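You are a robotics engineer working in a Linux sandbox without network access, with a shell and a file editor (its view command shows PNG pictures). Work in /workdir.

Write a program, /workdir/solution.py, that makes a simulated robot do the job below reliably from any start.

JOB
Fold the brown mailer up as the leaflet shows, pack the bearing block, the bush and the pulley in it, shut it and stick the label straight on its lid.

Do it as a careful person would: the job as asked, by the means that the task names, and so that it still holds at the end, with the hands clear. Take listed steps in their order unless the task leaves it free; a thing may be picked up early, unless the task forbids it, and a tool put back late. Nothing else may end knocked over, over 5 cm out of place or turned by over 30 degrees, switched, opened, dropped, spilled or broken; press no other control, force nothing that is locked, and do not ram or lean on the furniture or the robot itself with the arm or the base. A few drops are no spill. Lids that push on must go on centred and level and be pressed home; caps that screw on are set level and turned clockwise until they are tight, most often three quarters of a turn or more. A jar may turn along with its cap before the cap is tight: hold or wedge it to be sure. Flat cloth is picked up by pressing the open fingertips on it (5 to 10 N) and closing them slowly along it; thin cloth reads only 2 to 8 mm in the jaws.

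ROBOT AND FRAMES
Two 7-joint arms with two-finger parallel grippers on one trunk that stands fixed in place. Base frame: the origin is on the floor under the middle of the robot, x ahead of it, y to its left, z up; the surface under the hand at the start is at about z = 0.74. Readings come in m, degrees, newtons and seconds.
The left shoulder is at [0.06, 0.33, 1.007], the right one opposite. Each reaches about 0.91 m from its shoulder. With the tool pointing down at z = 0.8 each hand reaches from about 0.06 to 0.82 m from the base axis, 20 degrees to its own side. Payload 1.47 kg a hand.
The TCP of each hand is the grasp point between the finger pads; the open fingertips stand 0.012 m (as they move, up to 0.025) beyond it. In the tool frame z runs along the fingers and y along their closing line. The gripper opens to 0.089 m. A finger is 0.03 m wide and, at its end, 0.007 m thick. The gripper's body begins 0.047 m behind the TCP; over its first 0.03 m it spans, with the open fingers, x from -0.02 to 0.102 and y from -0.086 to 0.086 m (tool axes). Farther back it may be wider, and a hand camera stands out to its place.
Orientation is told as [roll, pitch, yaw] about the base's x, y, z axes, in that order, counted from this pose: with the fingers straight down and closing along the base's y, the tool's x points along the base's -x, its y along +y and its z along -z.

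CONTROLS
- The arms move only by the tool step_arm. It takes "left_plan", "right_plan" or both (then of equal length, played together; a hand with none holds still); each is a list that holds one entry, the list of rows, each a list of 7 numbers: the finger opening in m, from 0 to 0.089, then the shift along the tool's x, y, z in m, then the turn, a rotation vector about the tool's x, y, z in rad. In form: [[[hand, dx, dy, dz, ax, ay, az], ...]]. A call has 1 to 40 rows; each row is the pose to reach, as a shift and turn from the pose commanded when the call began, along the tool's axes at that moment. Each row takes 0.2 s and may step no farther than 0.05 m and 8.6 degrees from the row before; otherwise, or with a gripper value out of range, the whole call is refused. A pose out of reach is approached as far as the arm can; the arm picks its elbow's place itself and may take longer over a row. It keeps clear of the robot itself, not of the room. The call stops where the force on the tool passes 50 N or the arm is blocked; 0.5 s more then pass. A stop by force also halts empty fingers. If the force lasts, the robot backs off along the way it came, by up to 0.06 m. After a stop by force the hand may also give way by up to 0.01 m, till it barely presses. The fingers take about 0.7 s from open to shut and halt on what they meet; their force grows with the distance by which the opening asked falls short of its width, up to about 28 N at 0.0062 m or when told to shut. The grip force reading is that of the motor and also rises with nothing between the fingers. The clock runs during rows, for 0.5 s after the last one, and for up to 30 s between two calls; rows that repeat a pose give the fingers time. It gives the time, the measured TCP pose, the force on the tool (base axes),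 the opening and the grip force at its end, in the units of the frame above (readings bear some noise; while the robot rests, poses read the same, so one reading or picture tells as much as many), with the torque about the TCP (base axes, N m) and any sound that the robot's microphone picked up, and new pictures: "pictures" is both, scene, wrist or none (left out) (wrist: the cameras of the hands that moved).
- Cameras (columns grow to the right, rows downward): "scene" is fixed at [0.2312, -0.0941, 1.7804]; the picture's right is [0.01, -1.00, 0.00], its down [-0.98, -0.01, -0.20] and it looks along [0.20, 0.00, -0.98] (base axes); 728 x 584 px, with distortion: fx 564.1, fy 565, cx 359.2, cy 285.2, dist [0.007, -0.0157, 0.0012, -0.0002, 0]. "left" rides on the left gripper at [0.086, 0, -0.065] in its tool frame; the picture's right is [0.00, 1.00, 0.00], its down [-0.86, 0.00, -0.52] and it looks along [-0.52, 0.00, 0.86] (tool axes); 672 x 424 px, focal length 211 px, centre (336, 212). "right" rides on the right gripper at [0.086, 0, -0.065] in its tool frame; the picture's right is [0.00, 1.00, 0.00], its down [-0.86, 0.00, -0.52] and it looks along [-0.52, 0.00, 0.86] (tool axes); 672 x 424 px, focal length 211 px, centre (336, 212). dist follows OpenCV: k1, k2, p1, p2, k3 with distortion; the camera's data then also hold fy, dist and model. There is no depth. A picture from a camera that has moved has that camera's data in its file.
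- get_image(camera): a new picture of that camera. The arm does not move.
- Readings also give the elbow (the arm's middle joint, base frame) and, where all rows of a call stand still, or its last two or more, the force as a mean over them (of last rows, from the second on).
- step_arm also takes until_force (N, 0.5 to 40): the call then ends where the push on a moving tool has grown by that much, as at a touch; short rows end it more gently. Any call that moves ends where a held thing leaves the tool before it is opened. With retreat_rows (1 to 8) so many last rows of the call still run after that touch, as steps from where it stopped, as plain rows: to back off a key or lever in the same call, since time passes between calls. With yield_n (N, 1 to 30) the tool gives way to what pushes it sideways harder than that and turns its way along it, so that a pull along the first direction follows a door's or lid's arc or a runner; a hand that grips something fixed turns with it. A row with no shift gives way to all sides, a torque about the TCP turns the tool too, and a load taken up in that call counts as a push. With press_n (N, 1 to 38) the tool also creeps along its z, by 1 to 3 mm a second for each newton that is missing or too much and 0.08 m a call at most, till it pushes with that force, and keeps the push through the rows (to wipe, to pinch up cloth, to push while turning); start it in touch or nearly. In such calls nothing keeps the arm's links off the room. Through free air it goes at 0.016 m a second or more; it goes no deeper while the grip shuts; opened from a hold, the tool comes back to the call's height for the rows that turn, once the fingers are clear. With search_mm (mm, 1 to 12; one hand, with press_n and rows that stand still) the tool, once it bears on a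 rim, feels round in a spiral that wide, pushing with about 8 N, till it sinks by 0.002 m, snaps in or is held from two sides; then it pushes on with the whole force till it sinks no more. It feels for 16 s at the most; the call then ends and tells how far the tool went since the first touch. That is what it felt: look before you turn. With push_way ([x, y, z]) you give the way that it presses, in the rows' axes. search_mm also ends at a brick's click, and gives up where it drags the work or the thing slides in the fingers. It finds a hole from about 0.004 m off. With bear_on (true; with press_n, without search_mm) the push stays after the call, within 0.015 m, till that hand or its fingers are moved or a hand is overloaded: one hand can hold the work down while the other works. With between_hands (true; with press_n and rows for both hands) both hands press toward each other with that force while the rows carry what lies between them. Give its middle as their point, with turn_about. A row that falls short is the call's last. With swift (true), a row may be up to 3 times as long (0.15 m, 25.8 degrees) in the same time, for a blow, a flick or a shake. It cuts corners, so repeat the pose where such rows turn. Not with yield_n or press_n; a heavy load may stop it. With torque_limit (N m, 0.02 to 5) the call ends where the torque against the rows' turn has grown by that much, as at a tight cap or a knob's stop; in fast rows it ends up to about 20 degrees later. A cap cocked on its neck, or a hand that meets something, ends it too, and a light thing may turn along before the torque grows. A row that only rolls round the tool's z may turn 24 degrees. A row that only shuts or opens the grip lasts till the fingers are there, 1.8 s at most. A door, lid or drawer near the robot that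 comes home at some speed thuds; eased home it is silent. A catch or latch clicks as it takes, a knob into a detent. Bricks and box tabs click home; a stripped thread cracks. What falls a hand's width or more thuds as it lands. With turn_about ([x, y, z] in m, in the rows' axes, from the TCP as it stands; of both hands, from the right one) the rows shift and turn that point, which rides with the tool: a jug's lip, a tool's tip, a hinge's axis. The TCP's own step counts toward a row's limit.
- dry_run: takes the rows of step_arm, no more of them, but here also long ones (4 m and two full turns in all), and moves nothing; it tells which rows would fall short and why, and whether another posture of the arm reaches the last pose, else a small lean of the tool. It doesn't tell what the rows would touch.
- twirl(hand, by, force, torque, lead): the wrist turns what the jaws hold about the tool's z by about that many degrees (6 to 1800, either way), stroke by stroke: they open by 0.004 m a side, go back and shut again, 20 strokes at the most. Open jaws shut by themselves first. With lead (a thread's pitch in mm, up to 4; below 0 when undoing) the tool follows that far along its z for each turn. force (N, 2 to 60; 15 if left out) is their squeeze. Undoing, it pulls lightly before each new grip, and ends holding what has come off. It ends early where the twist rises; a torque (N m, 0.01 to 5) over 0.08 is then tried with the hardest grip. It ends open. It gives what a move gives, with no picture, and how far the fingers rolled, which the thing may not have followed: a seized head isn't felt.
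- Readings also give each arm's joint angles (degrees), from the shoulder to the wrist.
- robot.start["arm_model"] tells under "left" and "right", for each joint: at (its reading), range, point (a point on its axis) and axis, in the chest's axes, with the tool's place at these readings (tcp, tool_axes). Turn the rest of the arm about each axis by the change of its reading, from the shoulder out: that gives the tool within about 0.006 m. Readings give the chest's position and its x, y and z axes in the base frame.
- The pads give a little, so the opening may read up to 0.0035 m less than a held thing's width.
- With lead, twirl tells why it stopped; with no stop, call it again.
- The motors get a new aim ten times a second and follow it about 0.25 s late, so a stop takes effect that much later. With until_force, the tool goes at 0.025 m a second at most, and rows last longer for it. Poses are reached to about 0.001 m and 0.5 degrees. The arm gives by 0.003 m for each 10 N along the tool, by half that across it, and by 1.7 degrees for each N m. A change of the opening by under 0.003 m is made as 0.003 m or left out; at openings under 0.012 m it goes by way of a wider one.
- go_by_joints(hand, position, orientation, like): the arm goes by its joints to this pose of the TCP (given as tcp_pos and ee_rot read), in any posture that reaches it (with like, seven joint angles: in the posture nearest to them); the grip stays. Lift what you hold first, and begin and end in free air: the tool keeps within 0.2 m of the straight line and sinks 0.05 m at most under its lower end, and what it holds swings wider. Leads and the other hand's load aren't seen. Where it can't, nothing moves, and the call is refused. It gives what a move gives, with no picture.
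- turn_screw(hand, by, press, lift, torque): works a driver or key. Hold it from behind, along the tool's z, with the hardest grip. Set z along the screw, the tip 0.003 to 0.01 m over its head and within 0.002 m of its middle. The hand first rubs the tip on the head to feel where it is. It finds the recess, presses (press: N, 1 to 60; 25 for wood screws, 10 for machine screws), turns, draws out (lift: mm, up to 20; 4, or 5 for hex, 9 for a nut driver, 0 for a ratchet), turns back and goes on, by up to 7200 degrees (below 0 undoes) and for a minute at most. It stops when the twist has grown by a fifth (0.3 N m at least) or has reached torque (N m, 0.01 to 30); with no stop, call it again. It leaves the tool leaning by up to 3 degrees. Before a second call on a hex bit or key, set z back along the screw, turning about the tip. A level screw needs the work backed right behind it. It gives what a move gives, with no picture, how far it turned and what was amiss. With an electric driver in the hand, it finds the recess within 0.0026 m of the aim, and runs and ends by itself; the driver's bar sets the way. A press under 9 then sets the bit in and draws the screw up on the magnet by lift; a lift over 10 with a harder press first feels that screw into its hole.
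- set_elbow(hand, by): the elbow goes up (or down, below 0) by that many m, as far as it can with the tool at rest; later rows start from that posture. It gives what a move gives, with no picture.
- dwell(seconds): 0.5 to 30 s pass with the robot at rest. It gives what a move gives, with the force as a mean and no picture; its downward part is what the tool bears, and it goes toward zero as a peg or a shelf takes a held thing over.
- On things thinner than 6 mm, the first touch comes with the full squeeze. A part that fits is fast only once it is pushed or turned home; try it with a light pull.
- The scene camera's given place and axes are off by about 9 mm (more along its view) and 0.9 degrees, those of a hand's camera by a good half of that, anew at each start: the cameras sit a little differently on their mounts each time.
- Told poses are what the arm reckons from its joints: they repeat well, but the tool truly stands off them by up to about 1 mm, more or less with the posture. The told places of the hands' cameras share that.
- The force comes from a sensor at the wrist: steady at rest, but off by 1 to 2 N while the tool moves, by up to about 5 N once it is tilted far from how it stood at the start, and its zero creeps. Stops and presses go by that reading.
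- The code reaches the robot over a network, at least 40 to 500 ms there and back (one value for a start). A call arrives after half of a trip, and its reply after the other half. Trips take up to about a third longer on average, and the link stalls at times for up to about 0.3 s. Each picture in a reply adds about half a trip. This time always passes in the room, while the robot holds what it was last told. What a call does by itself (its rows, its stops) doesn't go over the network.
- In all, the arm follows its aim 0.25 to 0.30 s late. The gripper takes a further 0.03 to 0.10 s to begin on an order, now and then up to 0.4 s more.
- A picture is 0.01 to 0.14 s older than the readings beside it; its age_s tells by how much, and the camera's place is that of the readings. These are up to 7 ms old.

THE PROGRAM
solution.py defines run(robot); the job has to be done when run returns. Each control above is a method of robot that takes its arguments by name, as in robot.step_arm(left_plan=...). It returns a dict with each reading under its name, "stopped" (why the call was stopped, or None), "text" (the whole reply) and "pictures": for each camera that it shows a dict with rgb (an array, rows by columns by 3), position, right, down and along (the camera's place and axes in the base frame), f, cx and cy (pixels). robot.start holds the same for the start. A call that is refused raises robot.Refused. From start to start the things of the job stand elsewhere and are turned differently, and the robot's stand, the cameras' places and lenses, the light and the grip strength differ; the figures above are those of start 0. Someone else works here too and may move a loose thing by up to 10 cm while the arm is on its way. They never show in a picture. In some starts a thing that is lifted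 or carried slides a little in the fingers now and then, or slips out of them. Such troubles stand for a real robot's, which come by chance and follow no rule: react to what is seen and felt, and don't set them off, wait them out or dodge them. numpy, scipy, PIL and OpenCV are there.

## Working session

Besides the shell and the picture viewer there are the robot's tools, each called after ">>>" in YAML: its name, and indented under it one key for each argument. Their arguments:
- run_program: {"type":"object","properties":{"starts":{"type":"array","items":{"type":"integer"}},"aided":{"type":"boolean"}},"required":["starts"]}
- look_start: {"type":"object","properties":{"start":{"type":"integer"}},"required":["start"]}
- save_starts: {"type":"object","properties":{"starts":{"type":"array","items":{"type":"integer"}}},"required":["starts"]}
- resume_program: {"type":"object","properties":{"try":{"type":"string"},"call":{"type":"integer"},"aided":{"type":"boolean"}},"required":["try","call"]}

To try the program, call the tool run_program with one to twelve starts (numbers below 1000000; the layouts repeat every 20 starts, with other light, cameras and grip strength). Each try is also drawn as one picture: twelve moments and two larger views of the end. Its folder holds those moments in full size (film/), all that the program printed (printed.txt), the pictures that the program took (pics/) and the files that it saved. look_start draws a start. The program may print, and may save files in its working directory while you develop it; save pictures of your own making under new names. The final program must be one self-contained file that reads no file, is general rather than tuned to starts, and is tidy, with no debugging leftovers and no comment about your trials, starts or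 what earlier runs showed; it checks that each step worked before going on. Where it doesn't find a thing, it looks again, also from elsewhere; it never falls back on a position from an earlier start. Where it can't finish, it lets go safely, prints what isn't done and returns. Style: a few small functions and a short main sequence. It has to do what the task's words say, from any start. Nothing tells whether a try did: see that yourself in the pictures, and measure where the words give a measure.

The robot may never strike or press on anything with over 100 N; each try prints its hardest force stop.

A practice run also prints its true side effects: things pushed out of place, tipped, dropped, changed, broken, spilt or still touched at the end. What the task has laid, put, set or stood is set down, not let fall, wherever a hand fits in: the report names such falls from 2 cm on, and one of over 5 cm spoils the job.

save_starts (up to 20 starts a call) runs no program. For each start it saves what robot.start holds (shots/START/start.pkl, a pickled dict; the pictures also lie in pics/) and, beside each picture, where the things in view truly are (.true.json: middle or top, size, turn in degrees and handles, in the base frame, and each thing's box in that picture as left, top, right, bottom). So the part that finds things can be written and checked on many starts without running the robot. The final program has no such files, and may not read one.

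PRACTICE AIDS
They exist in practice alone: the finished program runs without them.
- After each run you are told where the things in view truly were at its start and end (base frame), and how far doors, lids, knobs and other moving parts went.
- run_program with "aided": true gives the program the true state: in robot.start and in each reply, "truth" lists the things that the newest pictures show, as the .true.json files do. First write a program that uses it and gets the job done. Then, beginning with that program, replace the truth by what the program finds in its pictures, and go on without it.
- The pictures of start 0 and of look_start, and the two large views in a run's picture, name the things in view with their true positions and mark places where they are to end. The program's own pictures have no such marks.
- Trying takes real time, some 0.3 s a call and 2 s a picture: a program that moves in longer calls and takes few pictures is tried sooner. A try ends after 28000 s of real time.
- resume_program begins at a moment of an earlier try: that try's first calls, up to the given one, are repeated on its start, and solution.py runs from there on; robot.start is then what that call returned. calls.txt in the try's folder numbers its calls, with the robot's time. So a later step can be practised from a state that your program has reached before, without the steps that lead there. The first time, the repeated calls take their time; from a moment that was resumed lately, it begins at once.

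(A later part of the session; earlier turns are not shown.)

>>> run_program:
  starts: [50,45,34,32,24]
  aided: true

```text
start 50: the program ran to its end; ended at 164 s after 88 calls; force stops 0; side effects: none; picture: runs/129_start50/film.png
truly, at the start (base frame, m): brown mailer middle [0.51, -0.021, 0.741], turned -50.0 degrees; bearing block middle [0.502, 0.297, 0.748], turned 163.0 degrees; brown mailer inside top [0.513, -0.019, 0.743], turned -50.0 degrees; bush middle [0.575, 0.398, 0.748], turned 177.0 degrees; pulley middle [0.629, 0.259, 0.748], turned 34.0 degrees; label middle [0.432, -0.435, 0.815], turned -96.0 degrees; brown mailer front wall middle [0.444, -0.075, 0.741], turned to 0.0 degrees (shut 90.0, open 0.0); brown mailer right front ear middle [0.521, -0.166, 0.741], turned to -0.0 degrees (shut 90.0, open 0.0); brown mailer right outer wall middle [0.593, -0.121, 0.741], turned to -0.0 degrees (shut 90.0, open 0.0); brown mailer left front ear middle [0.369, 0.017, 0.741], turned to -0.0 degrees (shut 90.0, open 0.0); brown mailer right wall top middle [0.615, -0.148, 0.741], turned to 0.0 degrees (shut 90.0, open 0.0); brown mailer right inner wall middle [0.637, -0.174, 0.741], turned to 0.0 degrees (shut 90.0, open 0.0); brown mailer left inner wall middle [0.383, 0.132, 0.741], turned to 0.0 degrees (shut 90.0, open 0.0); brown mailer left outer wall middle [0.427, 0.079, 0.741], turned to -0.0 degrees (shut 90.0, open 0.0); brown mailer back wall middle [0.576, 0.034, 0.741], turned to -0.0 degrees (shut 90.0, open 0.0); brown mailer left wall top middle [0.405, 0.106, 0.741], turned to 0.0 degrees (shut 90.0, open 0.0)
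truly, at the end (base frame, m): brown mailer middle [0.466, -0.007, 0.765], turned 90.0 degrees; bearing block middle [0.406, 0.34, 0.748], turned -180.0 degrees; brown mailer inside top [0.461, -0.007, 0.764], turned 90.0 degrees; bush middle [0.575, 0.398, 0.748], turned 177.0 degrees; pulley middle [0.475, 0.43, 0.748], turned 34.0 degrees; label middle [0.432, -0.435, 0.815], turned -96.0 degrees; brown mailer left front ear middle [0.53, -0.126, 0.812], turned to 0.0 degrees (shut 90.0, open 0.0); brown mailer right front ear middle [0.532, 0.111, 0.812], turned to -0.0 degrees (shut 90.0, open 0.0); brown mailer right inner wall middle [0.467, 0.192, 0.766], turned to -0.0 degrees (shut 90.0, open 0.0); brown mailer left inner wall middle [0.464, -0.206, 0.765], turned to 0.0 degrees (shut 90.0, open 0.0); brown mailer right wall top middle [0.467, 0.158, 0.765], turned to 0.4 degrees (shut 90.0, open 0.0); brown mailer left wall top middle [0.464, -0.172, 0.765], turned to 0.3 degrees (shut 90.0, open 0.0); brown mailer right outer wall middle [0.466, 0.123, 0.765], turned to 0.5 degrees (shut 90.0, open 0.0); brown mailer left outer wall middle [0.465, -0.137, 0.765], turned to 0.4 degrees (shut 90.0, open 0.0); brown mailer front wall middle [0.532, -0.007, 0.813], turned to 31.8 degrees (shut 90.0, open 0.0); brown mailer right back ear middle [0.387, 0.112, 0.742], turned to 0.2 degrees (shut 90.0, open 0.0)
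truly, parts that move: brown mailer front wall turns from 90 (shut) to 0 (open) degrees: 0 at the start, 0 to 69 on the way, 31.8 at the end; brown mailer right front ear turns from 90 (shut) to 0 (open) degrees: -0 at the start, -0 to 0.1 on the way, -0 at the end; brown mailer right outer wall turns from 90 (shut) to 0 (open) degrees: -0 at the start, -0 to 2.4 on the way, 0.5 at the end; brown mailer left front ear turns from 90 (shut) to 0 (open) degrees: -0 at the start, -0 to -0 on the way, 0 at the end; brown mailer right wall top turns from 90 (shut) to 0 (open) degrees: 0 at the start, 0 to 0.4 on the way, 0.4 at the end; brown mailer right inner wall turns from 90 (shut) to 0 (open) degrees: 0 at the start, 0 to 0 on the way, -0 at the end; brown mailer left inner wall turns from 90 (shut) to 0 (open) degrees: 0 at the start, 0 to 0 on the way, 0 at the end; brown mailer left outer wall turns from 90 (shut) to 0 (open) degrees: -0 at the start, -0.9 to 0.6 on the way, 0.4 at the end
survey err [-1.5  0.3] 0.2 [0.85, 0.87, 0.73, 0.8, 0.81, 0.76] [ 6.6 10.  -2.2 -0.2 -0.4 -0.7] [-3.   1.7 10.6  0.4  0.   0. ]
42 t=81 LOOK confirm<slide [0.61, 0.0] BAD at [447.  -37.   24.3] tilt 0 err [-3.7  2.5  0.7] 
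84 t=160 LOOK inspect<fold [0.46, 0.46] BAD at [466.   -7.   89.4] tilt 25 err [-0.3 -3.   0.4] fw=24/81 bw=28/1
Gave up: enough. Not done: fold the mailer, pack the parts, shut the lid, stick the label on.
steps intplac@31 thecrea@54 end@88
label [-428.3   29.4] yaw -5 [0.815, 0.816]

start 45: the program ran to its end; ended at 206 s after 113 calls; force stops 0; side effects: none; picture: runs/129_start45/film.png
truly, at the start (base frame, m): brown mailer middle [0.485, -0.012, 0.741], turned -73.0 degrees; bearing block middle [0.387, 0.309, 0.748], turned -117.0 degrees; brown mailer inside top [0.489, -0.011, 0.743], turned -73.0 degrees; bush middle [0.554, 0.287, 0.748], turned 137.0 degrees; pulley middle [0.643, 0.234, 0.748], turned -88.0 degrees; label middle [0.573, -0.361, 0.815], turned -52.0 degrees; brown mailer left inner wall middle [0.427, 0.178, 0.741], turned to 0.0 degrees (shut 90.0, open 0.0); brown mailer left wall top middle [0.437, 0.145, 0.741], turned to 0.0 degrees (shut 90.0, open 0.0); brown mailer left outer wall middle [0.447, 0.112, 0.741], turned to -0.0 degrees (shut 90.0, open 0.0); brown mailer left front ear middle [0.37, 0.077, 0.741], turned to -0.0 degrees (shut 90.0, open 0.0); brown mailer left back ear middle [0.531, 0.126, 0.741], turned to 0.0 degrees (shut 90.0, open 0.0); brown mailer right front ear middle [0.439, -0.15, 0.741], turned to -0.0 degrees (shut 90.0, open 0.0); brown mailer right outer wall middle [0.523, -0.137, 0.741], turned to -0.0 degrees (shut 90.0, open 0.0); brown mailer right wall top middle [0.533, -0.17, 0.741], turned to 0.0 degrees (shut 90.0, open 0.0); brown mailer front wall middle [0.403, -0.037, 0.741], turned to 0.0 degrees (shut 90.0, open 0.0); brown mailer right inner wall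 middle [0.543, -0.203, 0.741], turned to 0.0 degrees (shut 90.0, open 0.0)
truly, at the end (base frame, m): brown mailer middle [0.464, 0.071, 0.763], turned 91.0 degrees; bearing block middle [0.393, 0.429, 0.748], turned -179.0 degrees; brown mailer inside top [0.46, 0.071, 0.763], turned 91.0 degrees; bush middle [0.549, 0.42, 0.748], turned 137.0 degrees; pulley middle [0.632, 0.49, 0.748], turned -87.0 degrees; label middle [0.573, -0.361, 0.815], turned -52.0 degrees; brown mailer right front ear middle [0.53, 0.191, 0.808], turned to 0.0 degrees (shut 90.0, open 0.0); brown mailer left front ear middle [0.534, -0.046, 0.808], turned to 0.0 degrees (shut 90.0, open 0.0); brown mailer left inner wall middle [0.467, -0.128, 0.764], turned to 0.0 degrees (shut 90.0, open 0.0); brown mailer right inner wall middle [0.46, 0.27, 0.764], turned to -0.0 degrees (shut 90.0, open 0.0); brown mailer left wall top middle [0.467, -0.094, 0.763], turned to 0.2 degrees (shut 90.0, open 0.0); brown mailer right wall top middle [0.461, 0.236, 0.763], turned to 0.1 degrees (shut 90.0, open 0.0); brown mailer left outer wall middle [0.466, -0.059, 0.763], turned to 0.3 degrees (shut 90.0, open 0.0); brown mailer right outer wall middle [0.462, 0.201, 0.763], turned to 0.3 degrees (shut 90.0, open 0.0); brown mailer left back ear middle [0.386, -0.049, 0.742], turned to 0.1 degrees (shut 90.0, open 0.0); brown mailer front wall middle [0.533, 0.072, 0.809], turned to 29.9 degrees (shut 90.0, open 0.0)
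truly, parts that move: brown mailer left inner wall turns from 90 (shut) to 0 (open) degrees: 0 at the start, 0 to 0 on the way, 0 at the end; brown mailer left wall top turns from 90 (shut) to 0 (open) degrees: 0 at the start, 0 to 0.2 on the way, 0.2 at the end; brown mailer left outer wall turns from 90 (shut) to 0 (open) degrees: -0 at the start, -0.7 to 2.9 on the way, 0.3 at the end; brown mailer left front ear turns from 90 (shut) to 0 (open) degrees: -0 at the start, -0 to -0 on the way, 0 at the end; brown mailer left back ear turns from 90 (shut) to 0 (open) degrees: 0 at the start, -1.8 to 0.1 on the way, 0.1 at the end; brown mailer right front ear turns from 90 (shut) to 0 (open) degrees: -0 at the start, -0 to -0 on the way, 0 at the end; brown mailer right outer wall turns from 90 (shut) to 0 (open) degrees: -0 at the start, -0 to 2.7 on the way, 0.3 at the end; brown mailer right wall top turns from 90 (shut) to 0 (open) degrees: 0 at the start, 0 to 0.1 on the way, 0.1 at the end
survey err [-0.8 -0.7] 0.1 [0.88, 0.88, 0.78, 0.77, 0.83, 0.89] [ 1.6  3.6  7.8 -0.6  0.2 -0.6] [ 3.9  0.3 -5.7 -0.6 -0.   0.1]
94 t=173 LOOK inspect<fold [0.48, 0.54] BAD at [464.   71.   90.6] tilt 23 err [ 0.1 -3.5 -0. ] fw=9/66 bw=20/1
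109 t=200 LOOK inspect<fold [0.56, 0.65] BAD at [464.   71.   91.2] tilt 23 err [-0.1 -3.6 -0.2] fw=27/78 bw=24/1
Gave up: enough. Not done: fold the mailer, pack the parts, shut the lid, stick the label on.
steps intplac@50 thecrea@66 end@113
label [-434.2  -99.8] yaw 37 [0.815, 0.816]

start 34: the program ran to its end; ended at 184 s after 90 calls; force stops 0; side effects: none; picture: runs/129_start34/film.png
truly, at the start (base frame, m): brown mailer middle [0.552, 0.094, 0.741], turned -175.0 degrees; bearing block middle [0.454, 0.525, 0.748], turned 24.0 degrees; brown mailer inside top [0.552, 0.09, 0.743], turned -175.0 degrees; bush middle [0.461, 0.366, 0.748], turned -88.0 degrees; pulley middle [0.339, 0.305, 0.748], turned 75.0 degrees; label middle [0.389, -0.309, 0.815], turned -108.0 degrees; brown mailer right back ear middle [0.44, 0.001, 0.742], turned to 0.0 degrees (shut 90.0, open 0.0); brown mailer right lid wing middle [0.455, -0.084, 0.742], turned to 0.0 degrees (shut 90.0, open 0.0); brown mailer back wall middle [0.559, 0.008, 0.741], turned to -0.0 degrees (shut 90.0, open 0.0); brown mailer lid middle [0.565, -0.075, 0.741], turned to 0.0 degrees (shut 90.0, open 0.0); brown mailer right outer wall middle [0.422, 0.084, 0.741], turned to -0.0 degrees (shut 90.0, open 0.0); brown mailer right wall top middle [0.388, 0.081, 0.741], turned to -0.0 degrees (shut 90.0, open 0.0); brown mailer right inner wall middle [0.353, 0.078, 0.741], turned to 0.0 degrees (shut 90.0, open 0.0); brown mailer tuck flap middle [0.572, -0.155, 0.741], turned to -0.0 degrees (shut 90.0, open 0.0); brown mailer right front ear middle [0.427, 0.168, 0.742], turned to 0.0 degrees (shut 90.0, open 0.0); brown mailer left lid wing middle [0.675, -0.067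, 0.741], turned to 0.0 degrees (shut 90.0, open 0.0)
truly, at the end (base frame, m): brown mailer middle [0.468, 0.062, 0.744], turned 91.0 degrees; bearing block middle [0.454, 0.525, 0.748], turned 24.0 degrees; brown mailer inside top [0.464, 0.062, 0.745], turned 91.0 degrees; bush middle [0.539, 0.42, 0.748], turned 3.0 degrees; pulley middle [0.342, 0.419, 0.748], turned 75.0 degrees; label middle [0.389, -0.309, 0.815], turned -108.0 degrees; brown mailer left inner wall middle [0.473, -0.137, 0.744], turned to 0.0 degrees (shut 90.0, open 0.0); brown mailer right inner wall middle [0.464, 0.261, 0.744], turned to 0.0 degrees (shut 90.0, open 0.0); brown mailer left wall top middle [0.472, -0.103, 0.744], turned to 0.0 degrees (shut 90.0, open 0.0); brown mailer right wall top middle [0.465, 0.227, 0.744], turned to 0.1 degrees (shut 90.0, open 0.0); brown mailer right front ear middle [0.545, 0.183, 0.763], turned to 0.0 degrees (shut 90.0, open 0.0); brown mailer left front ear middle [0.55, -0.055, 0.763], turned to 0.0 degrees (shut 90.0, open 0.0); brown mailer right outer wall middle [0.466, 0.192, 0.744], turned to 0.5 degrees (shut 90.0, open 0.0); brown mailer left outer wall middle [0.471, -0.068, 0.744], turned to 0.5 degrees (shut 90.0, open 0.0); brown mailer left back ear middle [0.389, -0.058, 0.753], turned to 0.1 degrees (shut 90.0, open 0.0); brown mailer right back ear middle [0.384, 0.179, 0.753], turned to 0.6 degrees (shut 90.0, open 0.0)
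truly, parts that move: brown mailer right back ear turns from 90 (shut) to 0 (open) degrees: 0 at the start, 0 to 0.6 on the way, 0.6 at the end; brown mailer right lid wing turns from 90 (shut) to 0 (open) degrees: 0 at the start, 0 to 0.5 on the way, 0.5 at the end; brown mailer back wall turns from 90 (shut) to 0 (open) degrees: -0 at the start, -0 to 69.3 on the way, 23.7 at the end; brown mailer lid turns from 90 (shut) to 0 (open) degrees: 0 at the start, -0.2 to 0.4 on the way, -0.2 at the end; brown mailer right outer wall turns from 90 (shut) to 0 (open) degrees: -0 at the start, -0 to 2.7 on the way, 0.5 at the end; brown mailer right wall top turns from 90 (shut) to 0 (open) degrees: -0 at the start, -0 to 0.1 on the way, 0.1 at the end; brown mailer right inner wall turns from 90 (shut) to 0 (open) degrees: 0 at the start, 0 to 0 on the way, 0 at the end; brown mailer tuck flap turns from 90 (shut) to 0 (open) degrees: -0 at the start, -0 to -0 on the way, -0 at the end
survey err [ 0.5 -0.1] -0.1 [0.89, 0.86, 0.89, 0.87, 0.91, 0.88] [-2.4 -1.6 -5.   0.2 -0.7 -0.1] [ 7.1  4.4 -2.4  0.1  0.1  0.4]
Gave up: enough. Not done: fold the mailer, pack the parts, shut the lid, stick the label on.
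steps intplac@39 thecrea@56 end@90
label [-369.3   86.4] yaw -19 [0.815, 0.816]

start 32: the program ran to its end; ended at 179 s after 93 calls; force stops 0; side effects: none; picture: runs/129_start32/film.png
truly, at the start (base frame, m): brown mailer middle [0.482, -0.031, 0.741], turned -120.0 degrees; bearing block middle [0.622, 0.339, 0.748], turned 115.0 degrees; brown mailer inside top [0.485, -0.033, 0.743], turned -120.0 degrees; bush middle [0.578, 0.217, 0.748], turned 62.0 degrees; pulley middle [0.433, 0.304, 0.748], turned -125.0 degrees; label middle [0.448, -0.394, 0.815], turned -55.0 degrees; brown mailer right back ear middle [0.496, -0.176, 0.741], turned to 0.0 degrees (shut 90.0, open 0.0); brown mailer right outer wall middle [0.417, -0.144, 0.741], turned to -0.0 degrees (shut 90.0, open 0.0); brown mailer right wall top middle [0.4, -0.174, 0.741], turned to 0.0 degrees (shut 90.0, open 0.0); brown mailer back wall middle [0.556, -0.073, 0.741], turned to -0.0 degrees (shut 90.0, open 0.0); brown mailer right lid wing middle [0.574, -0.211, 0.741], turned to 0.0 degrees (shut 90.0, open 0.0); brown mailer right inner wall middle [0.383, -0.204, 0.741], turned to 0.0 degrees (shut 90.0, open 0.0); brown mailer lid middle [0.629, -0.115, 0.741], turned to -0.0 degrees (shut 90.0, open 0.0); brown mailer right front ear middle [0.35, -0.092, 0.741], turned to -0.0 degrees (shut 90.0, open 0.0); brown mailer front wall middle [0.408, 0.012, 0.741], turned to 0.0 degrees (shut 90.0, open 0.0); label feeder middle [0.489, -0.365, 0.777], turned -55.0 degrees
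truly, at the end (base frame, m): brown mailer middle [0.468, 0.025, 0.741], turned 92.0 degrees; bearing block middle [0.532, 0.39, 0.748], turned 180.0 degrees; brown mailer inside top [0.464, 0.025, 0.743], turned 92.0 degrees; bush middle [0.418, 0.409, 0.748], turned 62.0 degrees; pulley middle [0.492, 0.489, 0.748], turned -66.0 degrees; label middle [0.448, -0.394, 0.815], turned -55.0 degrees; brown mailer right inner wall middle [0.462, 0.224, 0.742], turned to 0.0 degrees (shut 90.0, open 0.0); brown mailer left inner wall middle [0.474, -0.174, 0.742], turned to 0.0 degrees (shut 90.0, open 0.0); brown mailer right wall top middle [0.463, 0.19, 0.742], turned to 0.1 degrees (shut 90.0, open 0.0); brown mailer left wall top middle [0.473, -0.14, 0.742], turned to 0.0 degrees (shut 90.0, open 0.0); brown mailer right front ear middle [0.544, 0.146, 0.757], turned to 0.0 degrees (shut 90.0, open 0.0); brown mailer left front ear middle [0.551, -0.091, 0.757], turned to -0.0 degrees (shut 90.0, open 0.0); brown mailer right outer wall middle [0.464, 0.155, 0.742], turned to 0.4 degrees (shut 90.0, open 0.0); brown mailer left outer wall middle [0.472, -0.105, 0.742], turned to 0.3 degrees (shut 90.0, open 0.0); brown mailer left back ear middle [0.39, -0.096, 0.754], turned to 0.1 degrees (shut 90.0, open 0.0); brown mailer right back ear middle [0.383, 0.142, 0.754], turned to 0.6 degrees (shut 90.0, open 0.0)
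truly, parts that move: brown mailer right back ear turns from 90 (shut) to 0 (open) degrees: 0 at the start, 0 to 0.6 on the way, 0.6 at the end; brown mailer right outer wall turns from 90 (shut) to 0 (open) degrees: -0 at the start, -1.1 to 2.8 on the way, 0.4 at the end; brown mailer right wall top turns from 90 (shut) to 0 (open) degrees: 0 at the start, 0 to 0.1 on the way, 0.1 at the end; brown mailer back wall turns from 90 (shut) to 0 (open) degrees: -0 at the start, -0 to 69.6 on the way, 23.9 at the end; brown mailer right lid wing turns from 90 (shut) to 0 (open) degrees: 0 at the start, 0 to 0.5 on the way, 0.5 at the end; brown mailer right inner wall turns from 90 (shut) to 0 (open) degrees: 0 at the start, 0 to 0 on the way, 0 at the end; brown mailer lid turns from 90 (shut) to 0 (open) degrees: -0 at the start, -0.2 to 0.5 on the way, -0.2 at the end; brown mailer right front ear turns from 90 (shut) to 0 (open) degrees: -0 at the start, -0 to -0 on the way, 0 at the end
survey err [0.  0.6] -0.1 [0.85, 0.84, 0.83, 0.79, 0.89, 0.83] [ 2.4 -0.9 -2.1 -0.3  0.2  0.2] [ 1.3 -7.3  3.4 -0.4 -0.4 -0.1]
Gave up: enough. Not done: fold the mailer, pack the parts, shut the lid, stick the label on.
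steps intplac@42 thecrea@58 end@93
label [-418.2   32.6] yaw 33 [0.815, 0.816]

start 24: the program ran to its end; ended at 208 s after 102 calls; force stops 0; side effects: none; picture: runs/129_start24/film.png
truly, at the start (base frame, m): brown mailer middle [0.404, 0.135, 0.741], turned -104.0 degrees; bearing block middle [0.618, 0.259, 0.748], turned -12.0 degrees; brown mailer inside top [0.407, 0.134, 0.743], turned -104.0 degrees; bush middle [0.514, 0.471, 0.748], turned -173.0 degrees; pulley middle [0.353, 0.366, 0.748], turned 162.0 degrees; label middle [0.559, -0.231, 0.815], turned -73.0 degrees; brown mailer right back ear middle [0.457, -0.001, 0.741], turned to 0.0 degrees (shut 90.0, open 0.0); brown mailer right lid wing middle [0.542, -0.013, 0.741], turned to 0.0 degrees (shut 90.0, open 0.0); brown mailer back wall middle [0.487, 0.114, 0.741], turned to -0.0 degrees (shut 90.0, open 0.0); brown mailer right outer wall middle [0.373, 0.008, 0.741], turned to -0.0 degrees (shut 90.0, open 0.0); brown mailer right wall top middle [0.364, -0.026, 0.741], turned to 0.0 degrees (shut 90.0, open 0.0); brown mailer lid middle [0.568, 0.094, 0.741], turned to -0.0 degrees (shut 90.0, open 0.0); brown mailer right inner wall middle [0.356, -0.059, 0.741], turned to 0.0 degrees (shut 90.0, open 0.0); brown mailer right front ear middle [0.294, 0.039, 0.741], turned to -0.0 degrees (shut 90.0, open 0.0); brown mailer tuck flap middle [0.646, 0.075, 0.741], turned to -0.0 degrees (shut 90.0, open 0.0); brown mailer front wall middle [0.321, 0.155, 0.741], turned to 0.0 degrees (shut 90.0, open 0.0)
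truly, at the end (base frame, m): brown mailer middle [0.464, 0.169, 0.763], turned 91.0 degrees; bearing block middle [0.622, 0.52, 0.748], turned 0.0 degrees; brown mailer inside top [0.46, 0.169, 0.763], turned 91.0 degrees; bush middle [0.429, 0.52, 0.748], turned -172.0 degrees; pulley middle [0.331, 0.56, 0.748], turned 162.0 degrees; label middle [0.559, -0.231, 0.815], turned -73.0 degrees; brown mailer right front ear middle [0.53, 0.288, 0.809], turned to 0.0 degrees (shut 90.0, open 0.0); brown mailer left front ear middle [0.532, 0.051, 0.809], turned to 0.0 degrees (shut 90.0, open 0.0); brown mailer right inner wall middle [0.462, 0.368, 0.764], turned to 0.0 degrees (shut 90.0, open 0.0); brown mailer right wall top middle [0.462, 0.334, 0.764], turned to 0.2 degrees (shut 90.0, open 0.0); brown mailer left inner wall middle [0.466, -0.03, 0.764], turned to 0.0 degrees (shut 90.0, open 0.0); brown mailer right outer wall middle [0.463, 0.299, 0.763], turned to 0.5 degrees (shut 90.0, open 0.0); brown mailer left wall top middle [0.466, 0.004, 0.764], turned to 0.1 degrees (shut 90.0, open 0.0); brown mailer left outer wall middle [0.466, 0.039, 0.763], turned to 0.5 degrees (shut 90.0, open 0.0); brown mailer front wall middle [0.532, 0.17, 0.81], turned to 32.0 degrees (shut 90.0, open 0.0); brown mailer right back ear middle [0.383, 0.287, 0.742], turned to 0.5 degrees (shut 90.0, open 0.0)
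truly, parts that move: brown mailer right back ear turns from 90 (shut) to 0 (open) degrees: 0 at the start, 0 to 0.5 on the way, 0.5 at the end; brown mailer right lid wing turns from 90 (shut) to 0 (open) degrees: 0 at the start, 0 to 0.5 on the way, 0.5 at the end; brown mailer back wall turns from 90 (shut) to 0 (open) degrees: -0 at the start, -0 to 67.3 on the way, 23.1 at the end; brown mailer right outer wall turns from 90 (shut) to 0 (open) degrees: -0 at the start, -0 to 2.8 on the way, 0.5 at the end; brown mailer right wall top turns from 90 (shut) to 0 (open) degrees: 0 at the start, 0 to 0.2 on the way, 0.2 at the end; brown mailer lid turns from 90 (shut) to 0 (open) degrees: -0 at the start, -0.2 to 0.3 on the way, -0.2 at the end; brown mailer right inner wall turns from 90 (shut) to 0 (open) degrees: 0 at the start, 0 to 0 on the way, 0 at the end; brown mailer right front ear turns from 90 (shut) to 0 (open) degrees: -0 at the start, -0 to -0 on the way, 0 at the end
survey err [ 0.1 -0.3] 0.2 [0.79, 0.86, 0.77, 0.69, 0.87, 0.8] [ 4.  -2.3  4.7 -0.3 -0.3 -0.2] [ 2.3  4.7  1.8  0.3 -0.1 -0.1]
98 t=201 LOOK inspect<fold [0.51, 0.48] BAD at [464.  169.   90.6] tilt 23 err [ 0.4 -4.6  0.1] fw=24/32 bw=27/1
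Gave up: enough. Not done: fold the mailer, pack the parts, shut the lid, stick the label on.
steps intplac@43 thecrea@66 end@102
label [-401.   -90.8] yaw 16 [0.815, 0.816]
```

```bash
cd /workdir && cat src/*.py > solution.py && python3 -m py_compile solution.py && cp solution.py old/final_v2.py
```

```text
(no output)
```

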